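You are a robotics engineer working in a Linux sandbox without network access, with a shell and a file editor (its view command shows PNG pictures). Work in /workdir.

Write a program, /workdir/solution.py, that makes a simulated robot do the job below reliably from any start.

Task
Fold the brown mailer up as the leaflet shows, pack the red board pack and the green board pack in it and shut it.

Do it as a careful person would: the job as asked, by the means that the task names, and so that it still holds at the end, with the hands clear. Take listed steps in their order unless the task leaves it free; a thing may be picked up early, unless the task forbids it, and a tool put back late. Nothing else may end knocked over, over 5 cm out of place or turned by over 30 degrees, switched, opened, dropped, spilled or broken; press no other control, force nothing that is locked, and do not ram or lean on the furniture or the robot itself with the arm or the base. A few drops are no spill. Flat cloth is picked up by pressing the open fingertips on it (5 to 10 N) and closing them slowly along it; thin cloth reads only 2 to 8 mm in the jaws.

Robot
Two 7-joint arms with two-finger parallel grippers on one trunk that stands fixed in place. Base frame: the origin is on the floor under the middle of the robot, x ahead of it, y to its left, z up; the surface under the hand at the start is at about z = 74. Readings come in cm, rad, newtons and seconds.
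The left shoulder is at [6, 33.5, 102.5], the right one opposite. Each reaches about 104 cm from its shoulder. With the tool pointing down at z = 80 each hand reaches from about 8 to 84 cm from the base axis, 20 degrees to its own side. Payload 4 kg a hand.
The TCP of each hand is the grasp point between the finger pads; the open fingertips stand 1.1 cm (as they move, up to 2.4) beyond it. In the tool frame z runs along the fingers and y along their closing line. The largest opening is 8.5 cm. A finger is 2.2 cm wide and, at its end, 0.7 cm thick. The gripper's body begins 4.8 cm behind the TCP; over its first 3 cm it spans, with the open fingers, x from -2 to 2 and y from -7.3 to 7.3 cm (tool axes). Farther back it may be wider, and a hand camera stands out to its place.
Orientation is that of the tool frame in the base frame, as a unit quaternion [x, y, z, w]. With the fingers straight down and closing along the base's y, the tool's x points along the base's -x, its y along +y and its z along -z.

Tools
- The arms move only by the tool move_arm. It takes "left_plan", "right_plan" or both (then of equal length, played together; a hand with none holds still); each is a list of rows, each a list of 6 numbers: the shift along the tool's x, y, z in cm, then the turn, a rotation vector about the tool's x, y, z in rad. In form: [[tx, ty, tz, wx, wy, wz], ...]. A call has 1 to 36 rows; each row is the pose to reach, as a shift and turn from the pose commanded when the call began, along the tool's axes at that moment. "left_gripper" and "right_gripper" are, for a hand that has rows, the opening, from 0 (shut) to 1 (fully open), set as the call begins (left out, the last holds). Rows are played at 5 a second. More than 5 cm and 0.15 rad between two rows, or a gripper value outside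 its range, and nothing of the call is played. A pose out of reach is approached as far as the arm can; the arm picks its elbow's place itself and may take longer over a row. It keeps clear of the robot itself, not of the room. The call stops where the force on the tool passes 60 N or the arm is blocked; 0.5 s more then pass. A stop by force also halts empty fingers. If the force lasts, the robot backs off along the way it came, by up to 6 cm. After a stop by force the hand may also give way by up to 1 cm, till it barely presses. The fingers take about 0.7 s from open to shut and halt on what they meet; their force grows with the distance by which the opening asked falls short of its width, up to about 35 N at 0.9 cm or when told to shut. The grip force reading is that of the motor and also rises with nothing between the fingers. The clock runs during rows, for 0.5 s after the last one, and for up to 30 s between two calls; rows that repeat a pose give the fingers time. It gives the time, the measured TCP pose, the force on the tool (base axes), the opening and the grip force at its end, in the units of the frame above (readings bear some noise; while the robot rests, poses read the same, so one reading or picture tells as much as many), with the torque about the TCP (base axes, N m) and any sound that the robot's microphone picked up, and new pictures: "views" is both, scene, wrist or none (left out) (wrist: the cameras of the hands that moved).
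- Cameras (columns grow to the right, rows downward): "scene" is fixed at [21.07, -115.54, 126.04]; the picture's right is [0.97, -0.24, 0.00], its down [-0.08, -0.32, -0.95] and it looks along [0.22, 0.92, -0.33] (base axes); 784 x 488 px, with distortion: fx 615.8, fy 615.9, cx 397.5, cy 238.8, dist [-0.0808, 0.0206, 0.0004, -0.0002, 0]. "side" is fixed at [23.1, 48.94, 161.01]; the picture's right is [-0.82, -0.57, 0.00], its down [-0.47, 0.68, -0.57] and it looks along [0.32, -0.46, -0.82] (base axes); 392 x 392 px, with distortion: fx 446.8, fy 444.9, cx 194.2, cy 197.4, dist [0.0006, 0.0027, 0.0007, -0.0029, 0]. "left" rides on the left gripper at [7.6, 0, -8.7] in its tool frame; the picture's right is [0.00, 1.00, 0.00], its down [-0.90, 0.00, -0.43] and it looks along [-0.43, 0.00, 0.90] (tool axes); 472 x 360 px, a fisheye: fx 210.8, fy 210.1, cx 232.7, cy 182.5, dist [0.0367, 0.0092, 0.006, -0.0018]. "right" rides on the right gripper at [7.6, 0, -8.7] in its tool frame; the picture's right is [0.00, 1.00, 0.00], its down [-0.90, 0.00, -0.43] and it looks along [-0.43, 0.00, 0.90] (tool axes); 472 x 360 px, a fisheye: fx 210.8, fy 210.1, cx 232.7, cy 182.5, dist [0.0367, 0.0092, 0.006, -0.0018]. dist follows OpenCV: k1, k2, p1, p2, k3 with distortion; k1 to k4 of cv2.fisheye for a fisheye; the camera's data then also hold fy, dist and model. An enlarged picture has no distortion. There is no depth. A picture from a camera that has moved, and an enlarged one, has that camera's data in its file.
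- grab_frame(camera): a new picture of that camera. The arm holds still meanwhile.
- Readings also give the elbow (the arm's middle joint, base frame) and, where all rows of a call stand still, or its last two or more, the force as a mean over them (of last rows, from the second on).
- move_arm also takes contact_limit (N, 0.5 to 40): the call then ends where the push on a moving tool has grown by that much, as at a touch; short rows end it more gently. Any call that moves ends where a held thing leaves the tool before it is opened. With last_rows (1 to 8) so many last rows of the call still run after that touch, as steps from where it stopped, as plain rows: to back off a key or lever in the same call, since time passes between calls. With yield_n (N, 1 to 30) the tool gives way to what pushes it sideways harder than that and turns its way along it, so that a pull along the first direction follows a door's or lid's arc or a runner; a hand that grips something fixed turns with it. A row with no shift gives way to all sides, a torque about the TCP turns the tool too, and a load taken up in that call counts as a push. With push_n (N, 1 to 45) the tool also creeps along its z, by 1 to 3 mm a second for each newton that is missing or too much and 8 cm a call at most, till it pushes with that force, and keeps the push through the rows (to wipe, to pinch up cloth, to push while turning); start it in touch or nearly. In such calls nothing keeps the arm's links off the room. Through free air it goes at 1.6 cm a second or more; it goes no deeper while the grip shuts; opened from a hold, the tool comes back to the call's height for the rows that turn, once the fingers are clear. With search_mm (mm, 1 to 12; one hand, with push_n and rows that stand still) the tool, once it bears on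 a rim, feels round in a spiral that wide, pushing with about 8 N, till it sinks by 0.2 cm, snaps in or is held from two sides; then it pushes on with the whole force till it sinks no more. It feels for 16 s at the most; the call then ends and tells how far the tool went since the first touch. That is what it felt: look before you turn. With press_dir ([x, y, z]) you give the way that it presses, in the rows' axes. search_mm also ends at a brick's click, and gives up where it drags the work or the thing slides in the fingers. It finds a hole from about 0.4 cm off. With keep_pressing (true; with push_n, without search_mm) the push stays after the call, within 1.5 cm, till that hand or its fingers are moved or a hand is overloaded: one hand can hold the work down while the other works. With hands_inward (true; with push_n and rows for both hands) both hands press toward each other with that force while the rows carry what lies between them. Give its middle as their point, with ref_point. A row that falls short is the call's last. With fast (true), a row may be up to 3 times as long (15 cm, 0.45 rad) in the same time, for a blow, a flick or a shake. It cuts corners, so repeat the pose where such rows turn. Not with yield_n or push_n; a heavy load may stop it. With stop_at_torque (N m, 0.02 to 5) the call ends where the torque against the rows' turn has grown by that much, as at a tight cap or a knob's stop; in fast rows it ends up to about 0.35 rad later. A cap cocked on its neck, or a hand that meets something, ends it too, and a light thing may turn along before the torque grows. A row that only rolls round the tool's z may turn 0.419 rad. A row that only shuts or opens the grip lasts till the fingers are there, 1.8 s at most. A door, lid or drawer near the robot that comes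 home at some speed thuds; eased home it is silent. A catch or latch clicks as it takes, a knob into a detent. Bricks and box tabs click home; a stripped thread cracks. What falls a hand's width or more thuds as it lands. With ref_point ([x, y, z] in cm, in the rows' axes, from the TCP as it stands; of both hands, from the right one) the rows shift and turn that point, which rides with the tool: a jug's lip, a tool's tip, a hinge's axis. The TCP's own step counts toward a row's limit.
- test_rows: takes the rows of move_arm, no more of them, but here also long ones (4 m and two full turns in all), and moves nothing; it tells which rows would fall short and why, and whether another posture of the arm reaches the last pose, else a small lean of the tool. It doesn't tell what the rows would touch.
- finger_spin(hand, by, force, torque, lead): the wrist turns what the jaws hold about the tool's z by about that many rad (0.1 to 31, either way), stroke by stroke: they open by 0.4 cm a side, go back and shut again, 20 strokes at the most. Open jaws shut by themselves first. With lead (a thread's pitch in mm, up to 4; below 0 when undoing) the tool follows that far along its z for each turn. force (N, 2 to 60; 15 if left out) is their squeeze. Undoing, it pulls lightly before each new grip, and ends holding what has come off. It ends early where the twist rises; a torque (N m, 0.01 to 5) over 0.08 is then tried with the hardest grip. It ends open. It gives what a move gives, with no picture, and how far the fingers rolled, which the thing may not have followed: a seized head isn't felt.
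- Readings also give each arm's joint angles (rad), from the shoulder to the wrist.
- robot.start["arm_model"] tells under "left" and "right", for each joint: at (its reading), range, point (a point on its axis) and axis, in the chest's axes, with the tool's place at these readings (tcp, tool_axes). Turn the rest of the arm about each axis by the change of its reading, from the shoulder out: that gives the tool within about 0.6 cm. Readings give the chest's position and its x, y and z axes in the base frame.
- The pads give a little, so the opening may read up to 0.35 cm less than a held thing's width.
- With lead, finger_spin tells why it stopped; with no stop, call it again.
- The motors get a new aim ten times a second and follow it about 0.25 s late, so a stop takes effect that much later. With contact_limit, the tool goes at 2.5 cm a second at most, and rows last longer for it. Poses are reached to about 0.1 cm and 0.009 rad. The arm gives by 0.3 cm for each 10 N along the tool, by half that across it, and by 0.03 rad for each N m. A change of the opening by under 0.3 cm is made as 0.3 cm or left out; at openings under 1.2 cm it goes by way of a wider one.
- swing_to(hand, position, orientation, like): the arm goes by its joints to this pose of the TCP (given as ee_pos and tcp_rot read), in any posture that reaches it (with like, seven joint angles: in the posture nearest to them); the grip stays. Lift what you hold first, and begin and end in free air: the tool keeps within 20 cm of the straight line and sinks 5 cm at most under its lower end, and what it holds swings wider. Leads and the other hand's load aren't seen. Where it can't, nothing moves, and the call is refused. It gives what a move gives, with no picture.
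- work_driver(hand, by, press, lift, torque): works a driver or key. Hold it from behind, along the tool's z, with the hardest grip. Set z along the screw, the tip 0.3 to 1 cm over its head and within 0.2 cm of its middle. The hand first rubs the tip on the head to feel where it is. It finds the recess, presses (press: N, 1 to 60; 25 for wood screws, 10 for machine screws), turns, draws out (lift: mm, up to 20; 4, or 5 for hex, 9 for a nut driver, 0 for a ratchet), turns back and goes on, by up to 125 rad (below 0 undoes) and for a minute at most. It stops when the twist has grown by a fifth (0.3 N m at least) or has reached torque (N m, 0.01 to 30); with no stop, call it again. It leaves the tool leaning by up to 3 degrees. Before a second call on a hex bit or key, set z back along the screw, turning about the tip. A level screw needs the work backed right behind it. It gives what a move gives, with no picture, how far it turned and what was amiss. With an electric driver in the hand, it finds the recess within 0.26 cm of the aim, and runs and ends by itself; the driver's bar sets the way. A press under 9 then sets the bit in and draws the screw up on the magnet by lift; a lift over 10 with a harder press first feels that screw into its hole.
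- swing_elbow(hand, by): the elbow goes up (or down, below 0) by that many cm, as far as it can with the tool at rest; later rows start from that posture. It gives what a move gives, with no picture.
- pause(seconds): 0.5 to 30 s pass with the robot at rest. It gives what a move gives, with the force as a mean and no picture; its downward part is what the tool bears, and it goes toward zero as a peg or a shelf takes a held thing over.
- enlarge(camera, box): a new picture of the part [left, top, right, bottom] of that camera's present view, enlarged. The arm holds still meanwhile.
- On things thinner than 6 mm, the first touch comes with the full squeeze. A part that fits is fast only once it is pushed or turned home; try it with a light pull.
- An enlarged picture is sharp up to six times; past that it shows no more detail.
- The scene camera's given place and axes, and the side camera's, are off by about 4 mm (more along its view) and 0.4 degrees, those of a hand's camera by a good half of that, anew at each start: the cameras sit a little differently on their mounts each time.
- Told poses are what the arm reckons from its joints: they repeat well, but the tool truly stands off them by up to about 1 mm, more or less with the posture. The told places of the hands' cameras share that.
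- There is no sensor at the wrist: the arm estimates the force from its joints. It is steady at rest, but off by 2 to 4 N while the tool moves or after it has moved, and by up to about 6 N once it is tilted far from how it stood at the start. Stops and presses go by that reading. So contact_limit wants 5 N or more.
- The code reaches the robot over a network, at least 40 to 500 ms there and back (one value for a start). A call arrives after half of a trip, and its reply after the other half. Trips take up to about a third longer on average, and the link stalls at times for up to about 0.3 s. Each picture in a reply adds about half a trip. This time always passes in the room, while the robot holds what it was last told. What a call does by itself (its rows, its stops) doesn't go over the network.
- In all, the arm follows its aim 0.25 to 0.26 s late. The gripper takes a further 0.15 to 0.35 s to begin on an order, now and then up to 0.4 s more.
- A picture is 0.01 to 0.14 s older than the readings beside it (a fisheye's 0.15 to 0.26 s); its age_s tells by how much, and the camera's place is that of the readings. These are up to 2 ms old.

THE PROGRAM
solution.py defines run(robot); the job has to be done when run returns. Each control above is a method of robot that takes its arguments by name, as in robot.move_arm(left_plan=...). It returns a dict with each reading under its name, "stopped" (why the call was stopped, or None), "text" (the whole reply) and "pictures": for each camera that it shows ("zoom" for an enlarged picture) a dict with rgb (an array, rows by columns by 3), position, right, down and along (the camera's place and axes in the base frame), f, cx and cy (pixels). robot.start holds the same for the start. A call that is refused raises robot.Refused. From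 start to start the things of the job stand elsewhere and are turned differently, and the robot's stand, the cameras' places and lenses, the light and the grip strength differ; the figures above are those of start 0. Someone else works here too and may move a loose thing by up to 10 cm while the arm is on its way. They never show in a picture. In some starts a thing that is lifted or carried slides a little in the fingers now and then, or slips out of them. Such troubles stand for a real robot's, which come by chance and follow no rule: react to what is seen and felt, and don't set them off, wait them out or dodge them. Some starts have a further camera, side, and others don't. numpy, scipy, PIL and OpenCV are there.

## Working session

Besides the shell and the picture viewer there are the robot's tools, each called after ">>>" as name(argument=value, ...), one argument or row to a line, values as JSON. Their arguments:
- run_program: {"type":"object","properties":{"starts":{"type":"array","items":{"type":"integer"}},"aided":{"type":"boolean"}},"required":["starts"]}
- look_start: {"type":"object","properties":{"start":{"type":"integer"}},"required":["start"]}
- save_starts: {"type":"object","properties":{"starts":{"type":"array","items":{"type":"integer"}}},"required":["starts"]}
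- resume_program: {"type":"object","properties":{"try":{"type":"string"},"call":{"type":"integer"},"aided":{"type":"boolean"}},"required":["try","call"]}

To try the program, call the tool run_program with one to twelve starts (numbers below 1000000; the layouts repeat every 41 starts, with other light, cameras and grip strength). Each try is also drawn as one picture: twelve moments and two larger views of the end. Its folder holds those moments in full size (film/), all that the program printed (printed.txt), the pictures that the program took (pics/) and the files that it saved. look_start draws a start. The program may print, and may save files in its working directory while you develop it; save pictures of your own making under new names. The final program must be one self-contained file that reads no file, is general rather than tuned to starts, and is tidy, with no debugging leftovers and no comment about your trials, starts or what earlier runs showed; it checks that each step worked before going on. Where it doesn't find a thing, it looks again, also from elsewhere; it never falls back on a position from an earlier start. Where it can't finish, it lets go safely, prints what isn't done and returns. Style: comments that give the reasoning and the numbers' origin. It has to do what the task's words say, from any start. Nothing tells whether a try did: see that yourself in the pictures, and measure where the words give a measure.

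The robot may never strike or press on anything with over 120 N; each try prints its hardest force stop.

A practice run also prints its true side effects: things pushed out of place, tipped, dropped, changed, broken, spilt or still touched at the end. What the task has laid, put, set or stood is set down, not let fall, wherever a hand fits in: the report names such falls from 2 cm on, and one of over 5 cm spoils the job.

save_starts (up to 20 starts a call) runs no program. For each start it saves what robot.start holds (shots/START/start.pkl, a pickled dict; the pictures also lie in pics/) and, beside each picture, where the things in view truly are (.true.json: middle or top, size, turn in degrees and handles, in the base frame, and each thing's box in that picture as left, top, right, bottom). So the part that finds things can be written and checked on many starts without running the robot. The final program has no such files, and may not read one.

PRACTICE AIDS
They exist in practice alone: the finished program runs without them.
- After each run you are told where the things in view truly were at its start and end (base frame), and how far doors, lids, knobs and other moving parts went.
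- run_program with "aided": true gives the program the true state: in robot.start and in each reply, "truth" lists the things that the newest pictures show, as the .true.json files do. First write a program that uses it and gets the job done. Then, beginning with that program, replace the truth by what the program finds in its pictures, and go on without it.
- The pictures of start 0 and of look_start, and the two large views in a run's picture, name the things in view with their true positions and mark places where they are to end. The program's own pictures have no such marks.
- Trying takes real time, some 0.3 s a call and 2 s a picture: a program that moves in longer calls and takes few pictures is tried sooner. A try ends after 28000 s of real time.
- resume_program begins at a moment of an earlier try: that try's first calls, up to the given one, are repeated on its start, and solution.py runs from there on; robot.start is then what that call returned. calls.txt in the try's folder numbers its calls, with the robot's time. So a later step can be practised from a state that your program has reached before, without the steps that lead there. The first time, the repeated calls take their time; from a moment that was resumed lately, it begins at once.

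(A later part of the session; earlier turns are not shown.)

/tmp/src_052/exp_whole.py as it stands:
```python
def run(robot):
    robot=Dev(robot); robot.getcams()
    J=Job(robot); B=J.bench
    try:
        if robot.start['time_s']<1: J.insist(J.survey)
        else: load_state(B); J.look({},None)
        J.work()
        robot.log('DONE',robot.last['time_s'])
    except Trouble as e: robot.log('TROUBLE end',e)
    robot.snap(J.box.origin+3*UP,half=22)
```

View /workdir/pics/ends69.png

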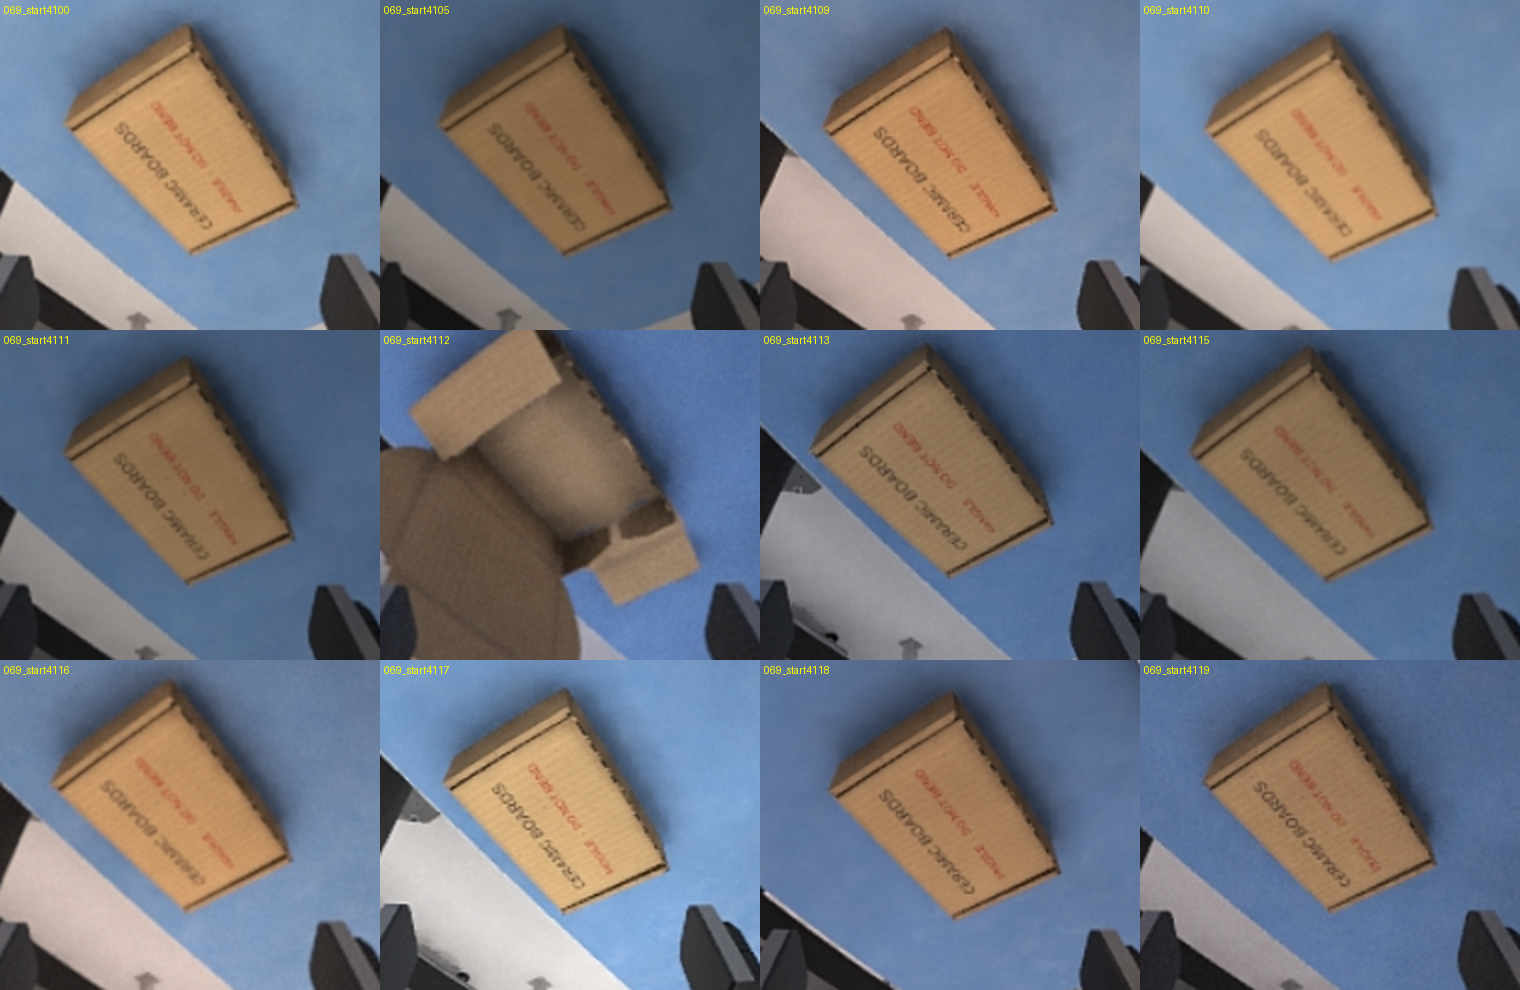

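```bash
cd /workdir && cat ends && cat seq && cat lg && cat inj && cat mk.sh && cat src/dev.py && cat src/inj.py && python3 - <<'E'
import glob
from PIL import Image, ImageDraw
ims=[]
for d in sorted(glob.glob('runs/069_*')):
    f=sorted(glob.glob(d+'/pics/*_left.png'))
    im=Image.open(f[-2]).convert('RGB').crop((100,30,400,290)).resize((380,330))
    ImageDraw.Draw(im).text((3,3),d[5:],fill='yellow'); ims.append(im)
W=Image.new('RGB',(380*4,330*3))
for i,im in enumerate(ims): W.paste(im,(i%4*380,i//4*330))
W.save('pics/before_lid69.png')
E
./seq runs/069_start4112; ls runs/069_start4112 runs/069_start4112/pics
```

```text
#!/usr/bin/env python3
# ends RUN : the last left-hand picture of each try
import sys,glob
from PIL import Image,ImageDraw
ds=sorted(glob.glob('/workdir/runs/%03d_*'%int(sys.argv[1]))); im=Image.new('RGB',(4*380,330*((len(ds)+3)//4)))
for i,d in enumerate(ds):
    p=Image.open(sorted(glob.glob(d+'/pics/*_left.png'))[-1]).crop((145,85,335,250)).resize((380,330),Image.LANCZOS)
    ImageDraw.Draw(p).text((4,4),d.split('/')[-1],fill='yellow'); im.paste(p,(i%4*380,i//4*330))
im.save('/workdir/pics/ends%s.png'%sys.argv[1])
#!/usr/bin/env python3
# seq RUNDIR... : the calls, one line per step (a step ends with the look's two pictures)
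import sys,re
for d in sys.argv[1:]:
    L=[l.split() for l in open(d+'/calls.txt')]
    s=''.join({'move_arm':'.','grab_frame':'G','pause':'P','swing_to':'S','test_rows':'T'}.get(l[3],'?') for l in L)
    print(d); i=0
    for m in re.finditer(r'.*?GG\.',s): print(' ',m.start()+1,L[m.start()][1],m[0])
#!/usr/bin/env python3
# lg [run|-] [x] [from] : log with only the changed crease angles
import sys,glob,re,os
os.chdir('/workdir'); a=sys.argv[1:]
d=sorted(glob.glob('runs/*'))[-1] if not a or a[0]=='-' else sorted(glob.glob('runs/*_start'+a[0][1:]))[-1] if a[0][0]=='s' else glob.glob('runs/%03d_start%s'%(int(a[0].split('_')[0]),(a[0]+'_*').split('_')[1]))[0]
pos='x' in a[1:]; tags=[x for x in a[1:] if x!='x']; st={}
for l in open(d+'/log.txt'):
    l=l.rstrip(); m=re.match(r'(\d+) (\w+) (\S*) L(\S+) f(\S+) o(\S+) R(\S+) f(\S+) o(\S+) ?(.*)',l)
    if not m:
        if not tags or 'TROUBLE' in l or any(t in st.get('tag','') for t in tags): print(l)
        continue
    n,name,tag,lp,lf,lo,rp,rf,ro,rest=m.groups(); out=[n]
    if name!='move': out.append(name)
    if tag!=st.get('tag'): out.append(tag.upper()); st['tag']=tag
    for h,p,f,o in (('L',lp,lf,lo),('R',rp,rf,ro)):
        t=''; F=eval(f)
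        if pos and p!=st.get(h+'p'): t+=p; st[h+'p']=p
        if max(abs(x-y) for x,y in zip(F,st.get(h+'f',[0,0,0])))>2: t+='f'+f; st[h+'f']=F
        if abs(float(o)-st.get(h+'o',-1))>0.06: t+='o'+o; st[h+'o']=float(o)
        if t: out.append(h+':'+t)
    m=re.match(r'\| (\S+ y\S+ t\S+) ?(.*)',rest)
    if m:
        if m[1]!=st.get('box'): out.append(m[1].replace(',74.1]',']').replace(' t0','')); st['box']=m[1]
        rest=m[2]
    ws=rest.split()
    while ws and (m:=re.fullmatch(r'([A-Za-z]+)(-?\d+)',ws[0])):
        ws.pop(0)
        if abs(int(m[2])-st.get(m[1],0))>1: out.append(m[0]); st[m[1]]=int(m[2])
    t=re.sub(r'; the commanded pose.*','',' '.join(ws)).replace('the force on the tool changed by as much as was asked','CONTACT')
    if (not tags or any(x in tag for x in tags)) and (len(out)>1 or t) and name!='grab': print(*out,t)
#!/bin/bash
# inj 'PYTHON': dev build with injections
cd /workdir; (cat src/exp_whole.py src/inj.py; echo "$1") > src/exp.py; ./mk.sh dev
# mk.sh [dev]: builds solution.py, with the logging wrapper if asked
cd /workdir; cat src/base.py src/see.py src/job.py > /tmp/final.py; cat /tmp/final.py src/dev.py src/state.py src/exp.py > /tmp/devsol.py
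if [ "$1" = dev ]; then cp /tmp/devsol.py solution.py; else cp /tmp/final.py solution.py; fi
awk 'length>110{print FILENAME": "FNR": "length}' src/base.py src/see.py src/job.py; python3 -c "import solution"

import json as _json
SHORT={'front wall':'F','back wall':'B','lid':'L','tuck flap':'T','left back ear':'lbe','left front ear':'lfe','right back ear':'rbe','right front ear':'rfe',
 'left outer wall':'lo','left wall top':'lt','left inner wall':'li','right outer wall':'ro','right wall top':'rt','right inner wall':'ri','left lid wing':'lw','right lid wing':'rw'}
class Dev:
    """Wraps the robot and logs each call."""
    def __init__(s,robot):
        s._r=robot; s.start=robot.start; s.Refused=robot.Refused; s.n=0; s.f=open('log.txt','w'); s.tag=''; s.truth={}
        s.last=robot.start; s.note(robot.start,'start')
    def log(s,*a):
        print(*a,file=s.f); s.f.flush()
    def note(s,r,name):
        T={t['name']:t for t in r.get('truth',[])}; s.truth.update(T)
        line=f"{s.n} {name[:4]} {s.tag} "
        if 'left_ee_pos' in r:
            s.last=r
            for h in HANDS: line+=f"{h[0].upper()}{np.round(r[h+'_ee_pos'],1).tolist()} f{np.round(r[h+'_wrist_force']).astype(int).tolist()} o{r[h+'_opening']} "
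            if 'brown mailer' in T: m=T['brown mailer']; line+=f"| {m['centre']} y{m['yaw']:.0f} t{m['tilt']} "
            line+=' '.join(f"{v}{T['brown mailer '+k]['now']:.0f}" for k,v in SHORT.items() if 'brown mailer '+k in T)
            ex=[l for l in r['text'].split('\n') if not l.startswith(('time_s','left_','right_','chest','left joints allow','right joints allow'))]
            s.log(line.replace(', ',','),*ex)
        with open('truth.jsonl','a') as f: f.write(_json.dumps({'n':s.n,'tag':s.tag,'truth':r.get('truth',[]),'r':{k:v for k,v in r.items() if k.startswith(('left_','right_','time'))}})+'\n')
    def __getattr__(s,name):
        fn=getattr(s._r,name)
        def call(**kw):
            r=fn(**kw); s.n+=1; s.note(r,name); return r
        return call
    def snap(s,P,cam='scene',half=16):
        c=s.cams[cam]; px,_=project(c,np.array([P],float)); x,y=px[0]
        w=c['f']*half/np.linalg.norm(np.array(P)-c['position']); H,W=c['rgb'].shape[:2]; h=w*H/W
        x=np.clip(x,w,W-w); y=np.clip(y,h,H-h)
        return s.enlarge(camera=cam,box=[int(x-w),int(y-h),int(x+w),int(y+h)])
    def expect(s,side=0,**kw):
        L={v:k for k,v in SHORT.items()}
        for k,(a,b) in kw.items():
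            k={0:'',1:'r',-1:'l'}[side]+k; t=s.truth.get('brown mailer '+L[k])
            if t and not a<=t['now']<=b: raise Trouble(f"expected {k} in {a,b}: {t['now']}")
    def check(s,B):
        save_state(B)
        if not s.truth: return s.log('SEEN',f'q{QUAL[0]:.2f}',B.box.origin[:2].round(2),round(B.box.yaw,1),' '.join(f'{nm(k)}{v:.0f}' for k,v in B.folds.items() if abs(v)>4))
        T=Bench(s); set_truth(T)
        s.log('SEEN',s.n,f'q{QUAL[0]:.2f}',(B.box.origin-T.box.origin)[:2].round(2).tolist(),round(wrap(B.box.yaw-T.box.yaw),1),' '.join(f'{nm(k)}{B.folds[k]:.0f}/{v:.0f}' for k,v in T.folds.items() if abs(v-B.folds[k])>(16 if k in EARS else 5)),
              *[f'{c}{d:.1f}' for c in T.packs if (d:=np.linalg.norm(B.packs[c].origin-T.packs[c].origin))>0.5])
    def getcams(s):
        s.cams={}
        for c in ('scene','side'):
            if c in s.start.get('pictures',{}): s.cams[c]=s.start['pictures'][c]
            else:
                try: s.cams[c]=s.grab_frame(camera=c)['pictures'][c]
                except s.Refused: pass

def true_frame(robot):
    T={t['name'][13:]:t for t in (robot.last.get('truth') or robot.truth.values()) if t['name'].startswith('brown mailer')}
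    a=[];b=[]
    if '' in T: a.append((0,0)); b.append(T['']['centre'][:2])
    if 'inside' in T: a.append((0,0.4)); b.append(T['inside']['top'][:2])
    for k,p in (('front wall',(0,-5.6)),('back wall',(0,5.62)),('left outer wall',(-8.84,0)),('right outer wall',(8.84,0))):
        if k in T: a.append(p); b.append(T[k]['pivot'][:2])
    for k,p in (('left wall top',(-13.53,0)),('right wall top',(13.53,0)),('left inner wall',(-14.01,0)),('right inner wall',(14.01,0)),('lid',(0,10.3))):
        if k in T and abs(T[k]['pivot'][2]-74.1)<0.15: a.append(p); b.append(T[k]['pivot'][:2])
    a=np.array(a,float);b=np.array(b,float); ca=a.mean(0);cb=b.mean(0)
    za=(a-ca)@[1,1j]; zb=(b-cb)@[1,1j]; w=(zb*za.conj()).sum()
    if '' in T: w+=30*np.exp(1j*np.radians(T['']['yaw']))
    w/=abs(w); c=cb@[1,1j]-w*(ca@[1,1j])
    return Frame([c.real,c.imag,74],np.degrees(np.angle(w)))

TRUE_NAMES={'front':'front wall','back':'back wall','lid':'lid','tuck':'tuck flap'}
for _s,_n in ((1,'right'),(-1,'left')):
    for _k,_v in (('back ear','back ear'),('front ear','front ear'),('outer','outer wall'),('top','wall top'),('inner','inner wall'),('wing','lid wing')): TRUE_NAMES[_k,_s]=_n+' '+_v
def set_truth(B):
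    robot=B.robot; B.box=true_frame(robot)
    for k,n in TRUE_NAMES.items():
        if 'brown mailer '+n in robot.truth: B.folds[k]=robot.truth['brown mailer '+n]['now']
    for c in PACKS:
        t=robot.truth.get(c+' board pack')
        if t: B.packs[c]=Frame([*t['centre'][:2],74],t['yaw'])
def save_state(B):
    import pickle
    d={k:v for k,v in B.__dict__.items() if k not in('robot','doubted')}; d['box']=(B.box.origin,B.box.yaw); d['packs']={c:(p.origin,p.yaw) for c,p in B.packs.items()}
    pickle.dump(d,open(f'state{B.robot.n:03d}.pkl','wb'))
def load_state(B):
    import pickle,base64,zlib
    d=pickle.loads(zlib.decompress(base64.b64decode(STATE))); B.__dict__.update(d)
    B.box=Frame(*d['box']); B.packs={c:Frame(*p) for c,p in d['packs'].items()}
def nm(k): return k if isinstance(k,str) else k[0].replace(' ','')+('+' if k[1]>0 else '-')+':'

QUAL=[0]
def _wrap(cls,name):
    def deco(f):
        old=getattr(cls,name); setattr(cls,name,lambda self,*a,**k:f(old,self,*a,**k))
    return deco
_mm=match_mailer
def match_mailer(*a):
    r=_mm(*a); QUAL[0]=max(QUAL[0],r[0]); return r
TAGS={'raising the front':'front','raising the back':'back','folding in the right':'ears1','folding in the left':'ears-1','locking the right':'side1','locking the left':'side-1','folding the right':'wing1','folding the left':'wing-1','packing the red':'packr','packing the green':'packg','moving':'park'}
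@_wrap(Job,'attempt')
def _(old,self,step):
    self.arms.robot.tag=next((v for k,v in TAGS.items() if step.what.startswith(k)),step.what[:4]); return old(self,step)
@_wrap(Job,'look')
def _(old,self,step):
    r=self.arms.robot; r.tag='look'; QUAL[0]=0
    try: return old(self,step)
    finally: r.check(self.bench)
@_wrap(Job,'trouble_with')
def _(old,self,act):
    r=self.arms.robot
    def act2():
        try: act()
        except self.failures as e:
            r.log('TROUBLE',r.n,r.tag,e); self.box and r.snap(self.box.origin+3*UP,half=22); raise
    return old(self,act2)
@_wrap(Bench,'find_pack')
def _(old,self,views,colour,*a,**k):
    f=old(self,views,colour,*a,**k); p=self.packs.get(colour)
    self.robot.log('pack',colour,f,p and p.origin.round(1).tolist(),p and round(p.yaw),round(self.rolls[colour]),MQ[:]); MQ.clear(); return f
MQ=[]; _mp=match_pack
def match_pack(*a):
    r=_mp(*a); MQ.append(round(float(r[0]),2)); return r

HIGH=[]; DROPS=[]
@_wrap(Arms,'move')
def _(old,self,paths,**k):
    (hand,path),*_=paths.items()
    if HIGH and k.get('contact_limit'): HIGH.clear(); self.robot.log('INJ high'); return 'contact'
    if k.get('carrying') and len(path)==4 and self.robot.tag.startswith('pack') and DROPS and path[0][0][2]<79:
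        u=DROPS.pop(0)
        if u is None: return old(self,paths,**k)
        if u=='cut': old(self,{hand:path[:2]},**k); self.robot.log('INJ cut'); return 'cut short'
        if u=='high': HIGH.append(1); return old(self,paths,**k)
        t=(14-u)/np.linalg.norm(path[2][0]-path[1][0]); at=between(hand,path[1],path[2],t)
        old(self,{hand:[path[0],path[1],at]},**k); g=self.grip[hand]
        old(self,{hand:[at]},grip={hand:5.6},hold=4); old(self,{hand:[at]},grip={hand:g},hold=2)
        self.robot.log('INJ drop',u,self.opening(hand),[(t['centre'],t['yaw'],t['tilt']) for n,t in self.robot.truth.items() if 'pack' in n])
        return 'left the tool'
    return old(self,paths,**k)

ABORT={}; RNG=[]; CALLS=dict(front=16,back=11,ears=13,side=27,wing=20,shut=10,turn=27); CHANCE=0; AT={}
@_wrap(Job,'attempt')
def _(old,self,step):
    r=self.arms.robot
    if not RNG: RNG.append(np.random.default_rng(int(abs(sum(r.start['left_ee_pos'])*100))))
    tag=next((v for k,v in TAGS.items() if step.what.startswith(k)),step.what[:4]); ABORT.clear()
    if not self.tries[step.what] and tag[:4] in CALLS and RNG[0].random()<CHANCE: ABORT[tag]=r.n,r.n+int(RNG[0].integers(4,CALLS[tag[:4]])),RNG[0].random()
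    if AT.get(tag): k=AT[tag].pop(0); ABORT[tag]=r.n,r.n+int(k),k%1
    return old(self,step)
@_wrap(Arms,'move')
def _(old,self,paths,**k):
    r=self.robot
    if r.tag in ABORT and r.n>=ABORT[r.tag][1]:
        n0,n,f=ABORT.pop(r.tag); rows=self.rows(paths,k.get('step',4.5),k.get('swing',.14)); k['hold']=0
        old(self,{h:p[:max(1,round(len(p)*f))] for h,p in rows.items()},**k); r.log('INJ',r.tag,round(n-n0+f,2)); return 'injected'
    return old(self,paths,**k)
runs/069_start4112
  1 0.9 .S.S.GG.
  9 31.3 GG.
  12 37.8 .GG.
  16 47.4 ..G.....GG.
  27 67.8 .G.G.........GG.
  43 93.7 GG.
  46 99.9 .TT...G.....................S.GG.
  79 166.0 .TT...G.............GG.
  102 217.0 .G.G.........GG.
  118 242.2 GG.
  121 250.6 ...G.......P...GG.
  139 291.9 ....G.....P.....GG.
  158 337.6 ...G.............GG.
  178 389.8 ...G.............GG.
  198 442.1 ...G...............P....................GG.
  241 533.0 ...G...............GG.
  263 578.9 ...G...............GG.
  285 624.9 ...G...............S.GG.
  309 676.6 ...G...............GG.
runs/069_start4112:
calls.txt
film
film.png
pics
printed.txt
solution.py

runs/069_start4112/pics:
000_left.json
000_left.png
000_right.json
000_right.png
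000_scene.json
000_scene.png
000_side.json
000_side.png
008_left.json
008_left.png
009_right.json
009_right.png
012_left.json
012_left.png
013_right.json
013_right.png
017_left.json
017_left.png
018_right.json
018_right.png
024_right.json
024_right.png
031_left.json
031_left.png
032_right.json
032_right.png
037_right.json
037_right.png
039_right.json
039_right.png
052_left.json
052_left.png
053_right.json
053_right.png
056_left.json
056_left.png
057_right.json
057_right.png
067_right.json
067_right.png
097_left.json
097_left.png
098_right.json
098_right.png
108_left.json
108_left.png
125_left.json
125_left.png
126_right.json
126_right.png
130_left.json
130_left.png
132_left.json
132_left.png
143_left.json
143_left.png
144_right.json
144_right.png
146_left.json
146_left.png
148_right.json
148_right.png
153_right.json
153_right.png
167_left.json
167_left.png
168_right.json
168_right.png
175_left.json
175_left.png
189_left.json
189_left.png
190_right.json
190_right.png
195_left.json
195_left.png
212_left.json
212_left.png
213_right.json
213_right.png
218_right.json
218_right.png
234_left.json
234_left.png
235_right.json
235_right.png
240_right.json
240_right.png
280_left.json
280_left.png
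281_right.json
281_right.png
287_right.json
287_right.png
304_left.json
304_left.png
305_right.json
305_right.png
310_right.json
310_right.png
327_left.json
327_left.png
328_right.json
328_right.png
334_right.json
334_right.png
353_left.json
353_left.png
354_right.json
354_right.png
359_right.json
359_right.png
376_left.json
376_left.png
377_right.json
377_right.png
```

View /workdir/pics/before_lid69.png

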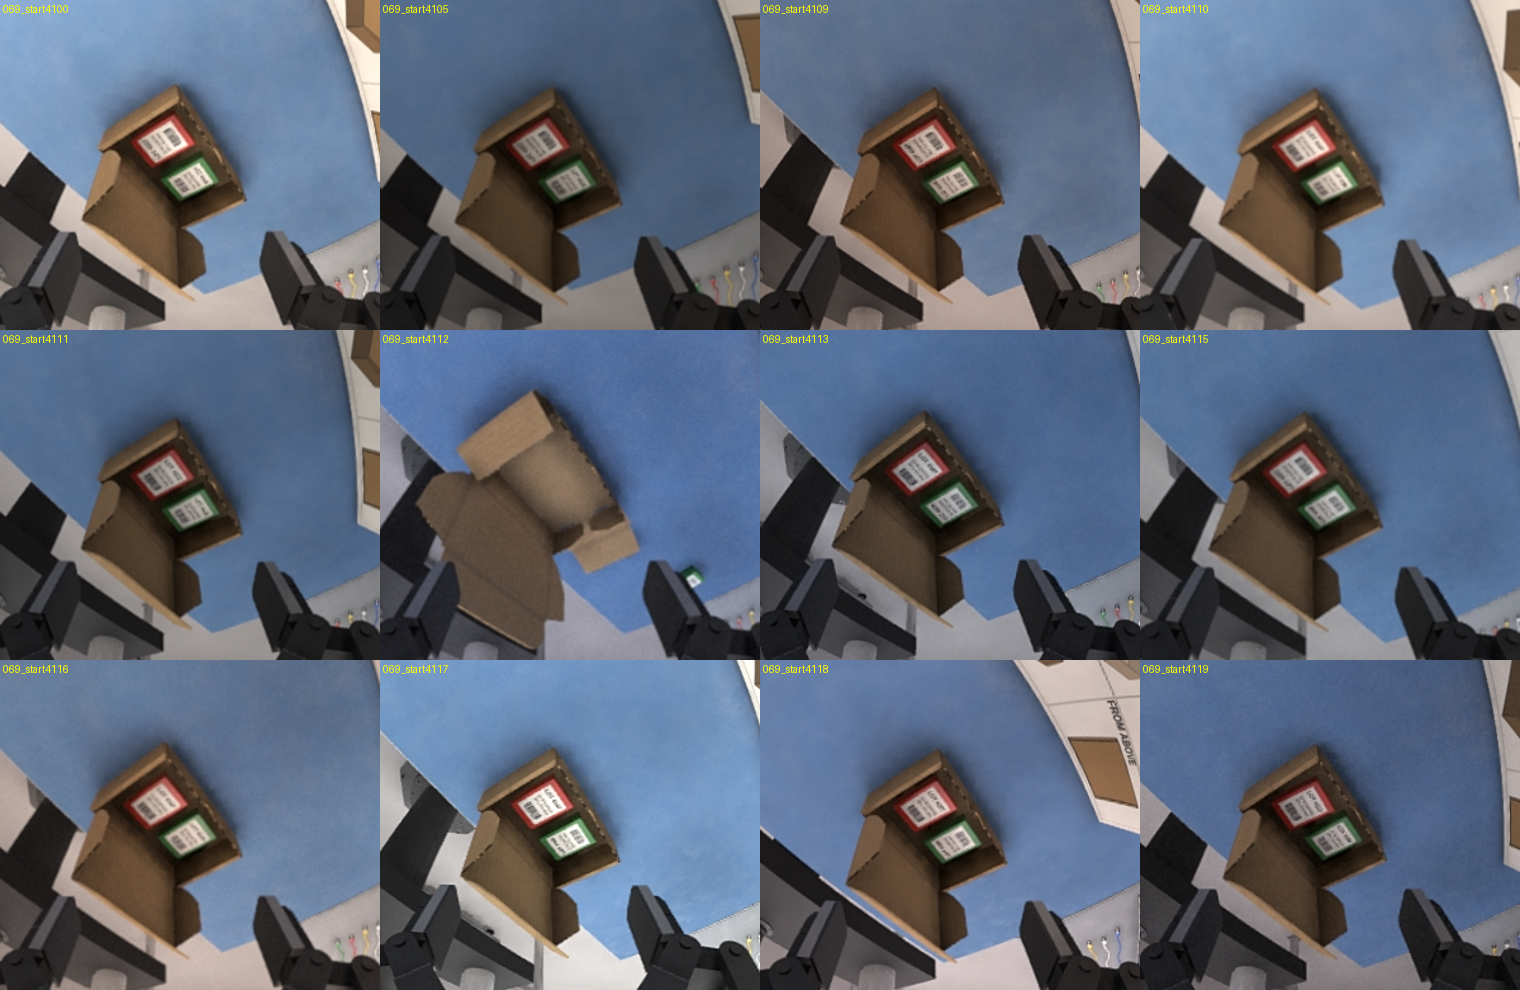

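```bash
cd /workdir && cat src/exp_whole.py && cat st && ./inj '
_steps=Job.steps
Job.steps=lambda self: list(_steps(self))[:6]
TRIES=3
' && cat src/base.py | sed -n 1,311p
```

```text
def run(robot):
    robot=Dev(robot); robot.getcams()
    J=Job(robot)
    if robot.start['time_s']>1:
        load_state(J.bench); J.survey=lambda:J.look(Step('',None))
        for s in (1,-1): J.clicks[f'locking the {SIDE_NAME[s]} wall']=2*(J.bench.folds['outer',s]>80)
    J.work()
    robot.log('DONE',robot.last['time_s'],J.bench.folds['lid']>85)
    robot.snap(J.box.origin+3*UP,half=22)
#!/usr/bin/env python3
# st runs/NNN_startS/stateXXX.pkl : embed that state for a resume
import sys,zlib,base64
open('/workdir/src/state.py','w').write("STATE='"+base64.b64encode(zlib.compress(open(sys.argv[1],'rb').read())).decode()+"'\n")
"""Folds the brown mailer as its leaflet shows, packs the two board packs in it and shuts it.

The flat blank is first turned to where both hands can work on it, with its lid toward the robot. Then
come the leaflet's steps: front and back wall, the four ears, the right and the left double wall, the
lid's wings and its tuck flap. The packs go in, and the lid is shut. After every step the hand cameras
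measure the mailer's place and its creases anew, and a step that has not taken is done again.

Units are cm, degrees and newtons. The mailer's own frame stands on the table under the middle of its
base, with u toward its right side and v toward the lid; s = 1 names that side and s = -1 the other.
With the lid toward the robot, the mailer's right side lies under the robot's left hand.
"""
import itertools
import re
from collections import Counter, namedtuple
from functools import partial

import cv2
import numpy as np
from scipy import ndimage
from scipy.spatial.distance import cdist
from scipy.spatial.transform import Rotation as Rot

HANDS = ('left', 'right')
OTHER = {'left': 'right', 'right': 'left'}
SIDE = {'left': 1, 'right': -1}
HAND_AT = {1: 'left', -1: 'right'}
# Each arm reaches inward by about 30 degrees, so the middle of its last joint's range lies at this spin.
MID_SPIN = {'left': -30, 'right': 30}
FULL_OPEN = 8.5
TIP = 2.4  # the shut fingertips stand this far beyond the TCP
HALF_FINGER = 1.1  # half a finger's width
MAX_ROWS = 36
TABLE = 74.0
UP = np.array([0.0, 0.0, 1.0])


class Trouble(Exception):
    """A step cannot go on as planned."""


# ------------------------------------------------------------------------------------------------ geometry

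def unit(v):
    v = np.asarray(v, float)
    return v / np.linalg.norm(v)


def sin(deg):
    return np.sin(np.radians(deg))


def cos(deg):
    return np.cos(np.radians(deg))


def wrap(deg, middle=0.0):
    return (deg - middle + 180) % 360 - 180 + middle


def bearing(v):
    return np.degrees(np.arctan2(v[1], v[0]))


def heading(deg):
    return np.array([cos(deg), sin(deg)])


def turn(axis, deg):
    return Rot.from_rotvec(unit(axis) * np.radians(deg)).as_matrix()


def attitude(lean, spin):
    """Tool axes. From fingers-down with the camera toward the bearing `spin`, the hand's body is leant
    along the level vector `lean`, whose length is the angle."""
    tilt = Rot.from_rotvec(np.radians([-lean[1], lean[0], 0])).as_matrix()
    return tilt @ turn(UP, spin) @ np.diag([1.0, -1.0, -1.0])


def lean_and_spin(axes, hand):
    """The inverse of attitude, with the spin counted within the range of that hand's last joint."""
    back = -axes[:, 2]
    lean = heading(bearing(back)) * np.degrees(np.arccos(np.clip(back[2], -1, 1)))
    camera = Rot.from_rotvec(np.radians([lean[1], -lean[0], 0])).apply(axes[:, 0])
    return np.append(lean, wrap(bearing(camera), MID_SPIN[hand]))


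def between(hand, start, end, t):
    """The pose (TCP, tool axes) at the share t of the way. The hand spins the way round that its last
    joint allows, which need not be the shorter one."""
    a = (1 - t) * lean_and_spin(start[1], hand) + t * lean_and_spin(end[1], hand)
    return (1 - t) * start[0] + t * end[0], attitude(a[:2], a[2])


def raised(pose, by):
    return pose[0] + by * UP, pose[1]


def at_least(pose, height):
    """The pose, raised if its TCP is less than this high over the table."""
    return raised(pose, max(0, TABLE + height - pose[0][2]))


def backed(pose, by):
    """The pose drawn back along the fingers."""
    return pose[0] - by * pose[1][:, 2], pose[1]


def tip_length(opening):
    """How far the fingertips stand beyond the TCP: they swing on links, from 1.1 cm open to 2.4 cm shut."""
    return np.sqrt(5.75**2 - (opening / 2 - 0.55)**2) - 3.3


def fingertip(opening, which, x=0):
    """The inner edge of the tip of the finger on the tool's +y or -y side, in tool axes."""
    return [x, opening / 2 * which, tip_length(opening)]


class Frame:
    """A level frame: its origin and the bearing of its first axis."""

    def __init__(self, origin, yaw):
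        self.origin, self.yaw, self.axes = np.array(origin, float), yaw, turn(UP, yaw)

    def at(self, local):
        return self.origin + np.asarray(local, float) @ self.axes.T

    def local(self, point):
        return (np.asarray(point, float) - self.origin) @ self.axes

    def sub(self, origin, yaw):
        return Frame(self.at(origin), self.yaw + yaw)

    def pose(self, place, lean, spin, point=(0, 0, TIP), slant=0):
        """The tool pose that puts `point` (tool axes; the shut fingertips if left out) at `place`.
        `slant` turns the hand on about its closing line, which leaves the pads facing as they do."""
        axes = self.axes @ attitude(lean, spin) @ turn([0, 1, 0], slant)
        return self.at(place) - axes @ np.asarray(point, float), axes


TABLETOP = Frame([0, 0, TABLE], 0)


# ------------------------------------------------------------------------------------------------ the arms

UPPER_ARM, FOREARM, WRIST = 42.1, 31.4, 31  # from the arm's model; the last is from the wrist to the TCP
SPAN = (24.5, 71.5)  # shoulder to wrist, a little inside what the elbow's range allows
# Balls (x, y, z, radius) round the fingers, the gripper's body, the wrist and the camera, in tool axes.
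HAND_BALLS = np.array([[0, 0.4, 1, 1.2], [0, -0.4, 1, 1.2], [0, 3, -5, 3], [0, -3, -5, 3],
                       [0, 0, -10, 4.8], [0, 0, -16, 4.8], [0, 0, -23, 5], [0, 0, -31, 6.5],
                       [7.6, 0, -8.7, 2.6], [6, 0, -17, 4.5], [-4.8, 0, -10, 2.8]])


def shoulder(hand):
    return np.array([6, 33.5 * SIDE[hand], 102.5])


def ease(hand, pose):
    """How far the pose lies within the arm's range, in cm; 10 degrees of the last joint count as one."""
    arm = backed(pose, WRIST)[0] - shoulder(hand)
    spin = lean_and_spin(pose[1], hand)[2]
    twist = max(abs(spin - bearing(arm)), abs(spin - MID_SPIN[hand]))
    return min(SPAN[1] - np.linalg.norm(arm), np.linalg.norm(arm) - SPAN[0], (170 - twist) / 10)


def arm_shape(hand, pose, opening=0):
    """Balls round the hand and the forearm, with the elbow up. The first four are the fingers'."""
    balls = HAND_BALLS.copy()
    balls[:4, 1] += opening * np.array([0.5, -0.5, 0.15, -0.15])
    wrist = backed(pose, WRIST)[0]
    span = np.linalg.norm(wrist - shoulder(hand))
    along = (wrist - shoulder(hand)) / span
    a = min((UPPER_ARM**2 - FOREARM**2 + span**2) / (2 * span), UPPER_ARM)
    elbow = shoulder(hand) + a * along + np.sqrt(UPPER_ARM**2 - a * a) * unit(UP - along * along[2])
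    forearm = [np.append(wrist + t * (elbow - wrist), 5.5 + t) for t in (0.25, 0.5, 0.75, 1)]
    return np.vstack([np.column_stack([pose[0] + balls[:, :3] @ pose[1].T, balls[:, 3]]), forearm])


def swept(hand, *poses):
    """Balls round all that the arm passes on its way through the poses."""
    return np.vstack([arm_shape(hand, between(hand, a, b, t)) for a, b in zip(poses, poses[1:])
                      for t in np.linspace(0, 1, int(np.linalg.norm(b[0] - a[0]) / 4) + 4)])


def clearance(a, b):
    """The gap between two sets of balls."""
    return (cdist(a[:, :3], b[:, :3]) - a[:, 3:] - b[:, 3]).min()


def room(balls, tops):
    """How far the balls stay from things that reach from the table up to these points."""
    level = cdist(balls[:, :2], tops[:, :2])
    return (np.hypot(level, np.maximum(balls[:, 2:3] - tops[:, 2], 0)) - balls[:, 3:]).min()


class Arms:
    """Moves the hands through poses given in the base frame, and keeps what was last commanded and read."""

    def __init__(self, robot):
        self.robot = robot
        self.last = robot.start
        self.pose, self.grip = {}, {}
        self.holder = None  # the hand that steadies the mailer
        self.clicks = 0
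        self.sync()

    def measured(self, hand):
        return (np.array(self.last[hand + '_ee_pos'], float),
                Rot.from_quat(self.last[hand + '_tcp_rot']).as_matrix())

    def force(self, hand):
        return np.array(self.last[hand + '_wrist_force'], float)

    def opening(self, hand):
        return self.last[hand + '_opening']

    def joints(self, hand):
        return np.degrees(self.last[hand + '_joint angles'])

    def sync(self, hands=HANDS):
        """Takes the measured poses for the commanded ones, which holds in free air and after a stop."""
        for hand in hands:
            self.pose[hand] = self.measured(hand)

    def pause(self, seconds):
        self.robot.pause(seconds=seconds)

    def pose_at(self, hand, joints):
        """The tool's pose at these joint angles, by the robot's model of its arm."""
        model = self.robot.start['arm_model'][hand]
        p, axes = np.array(model['tcp']), np.array(model['tool_axes']).T
        chain = list(zip(model['point'], model['axis'], joints - np.degrees(model['at'])))
        for point, axis, change in reversed(chain):
            p, axes = point + turn(axis, change) @ (p - point), turn(axis, change) @ axes
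        chest = np.array(self.robot.start['chest axes']).T
        return self.robot.start['chest position'] + chest @ p, chest @ axes

    def swing(self, hand, joints):
        """Takes the arm to these joint angles. Returns whether the robot found a way there."""
        p, axes = self.pose_at(hand, joints)
        try:
            self.last = self.robot.swing_to(hand=hand, position=p.tolist(), like=np.radians(joints).tolist(),
                                            orientation=Rot.from_matrix(axes).as_quat().tolist())
        except self.robot.Refused:
            return False
        self.sync([hand])
        return True

    def rows(self, paths, step, swing):
        """The hands' paths cut into equally many rows, of at most `step` cm and `swing` rad each."""
        rows = {h: [] for h in paths}
        now = {h: self.pose[h] for h in paths}
        for i in range(max(map(len, paths.values()))):
            goal = {h: path[min(i, len(path) - 1)] for h, path in paths.items()}
            n = 1
            for h in paths:
                # Lean and spin together do not turn the tool at an even rate, so the fastest stretch counts.
                axes = [[between(h, now[h], goal[h], t + d)[1] for d in (0, 0.05)] for t in (0, 0.5, 0.95)]
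                rate = max(Rot.from_matrix(a.T @ b).magnitude() / 0.05 for a, b in axes)
                n = max(n, int(np.ceil(max(np.linalg.norm(goal[h][0] - now[h][0]) / step, rate / swing))))
            for h in paths:
                rows[h] += [between(h, now[h], goal[h], k / n) for k in range(1, n + 1)]
            now = goal
        return rows

    def plan(self, hand, rows):
        """The poses as move_arm takes them: shifts and turns from the pose now commanded."""
        p0, r0 = self.pose[hand]
        return [np.append(r0.T @ (p - p0), Rot.from_matrix(r0.T @ r).as_rotvec()).tolist() for p, r in rows]

    def reached(self, paths):
        """How many of the poses, one after the other, the robot says that it can reach."""
        long_rows = partial(self.rows, step=100, swing=1.2)
        plans = {h + '_plan': self.plan(h, rows[:MAX_ROWS]) for h, rows in long_rows(paths).items()}
        short = re.findall(r'short: row (\d+)', self.robot.test_rows(**plans)['text'])
        good = min([MAX_ROWS] + [int(row) - 1 for row in short])
        parts = ({h: path[:k + 1] for h, path in paths.items()} for k in range(max(map(len, paths.values()))))
        return sum(max(map(len, long_rows(part).values())) <= good for part in parts)

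    def move(self, paths, step=4.5, swing=0.14, grip=None, hold=0, carrying=False, **options):
        """Takes the hands through their lists of poses, in step, and holds the last for `hold` more rows.
        `grip` gives openings in cm. Returns why the move ended early, or None."""
        rows = {h: r + r[-1:] * hold for h, r in self.rows(paths, step, swing).items()}
        total, i = len(next(iter(rows.values()))), 0
        while i < total:
            # A call's turns count from its beginning; it ends well before they would wrap round at pi.
            plans = {h: self.plan(h, rows[h][i:i + MAX_ROWS]) for h in rows}
            n = min([MAX_ROWS, total - i] + [k for plan in plans.values() for k, row in enumerate(plan)
                                             if np.linalg.norm(row[3:]) > 2.0])
            args = {h + '_plan': plan[:n] for h, plan in plans.items()}
            if grip:
                self.grip.update(grip)
                args.update({h + '_gripper': float(np.clip(g / FULL_OPEN, 0, 1)) for h, g in grip.items()})
            self.last = self.robot.move_arm(**args, **options)
            self.clicks += self.last['text'].count('click')
            why = self.last['stopped']
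            if why and 'left the tool' in why and not carrying:
                # Card that is only guided is meant to slide out of the fingers. The stop has eased the
                # other hand's push as well, so both hands take up their poses again from that row on.
                for h in HANDS:
                    rows.setdefault(h, [self.pose[h]] * total)
                self.sync()
                i = min(i + int(re.search(r'row (\d+)', why).group(1)) - 1, total - 1)
                grip = dict(self.grip)
            elif why or 'as far as the arm can' in self.last['text']:
                self.sync(HANDS if why else rows)
                return why or 'a pose is out of reach'
            else:
                grip = None
                i += n
                self.pose.update({h: rows[h][i - 1] for h in rows})
        return None
```

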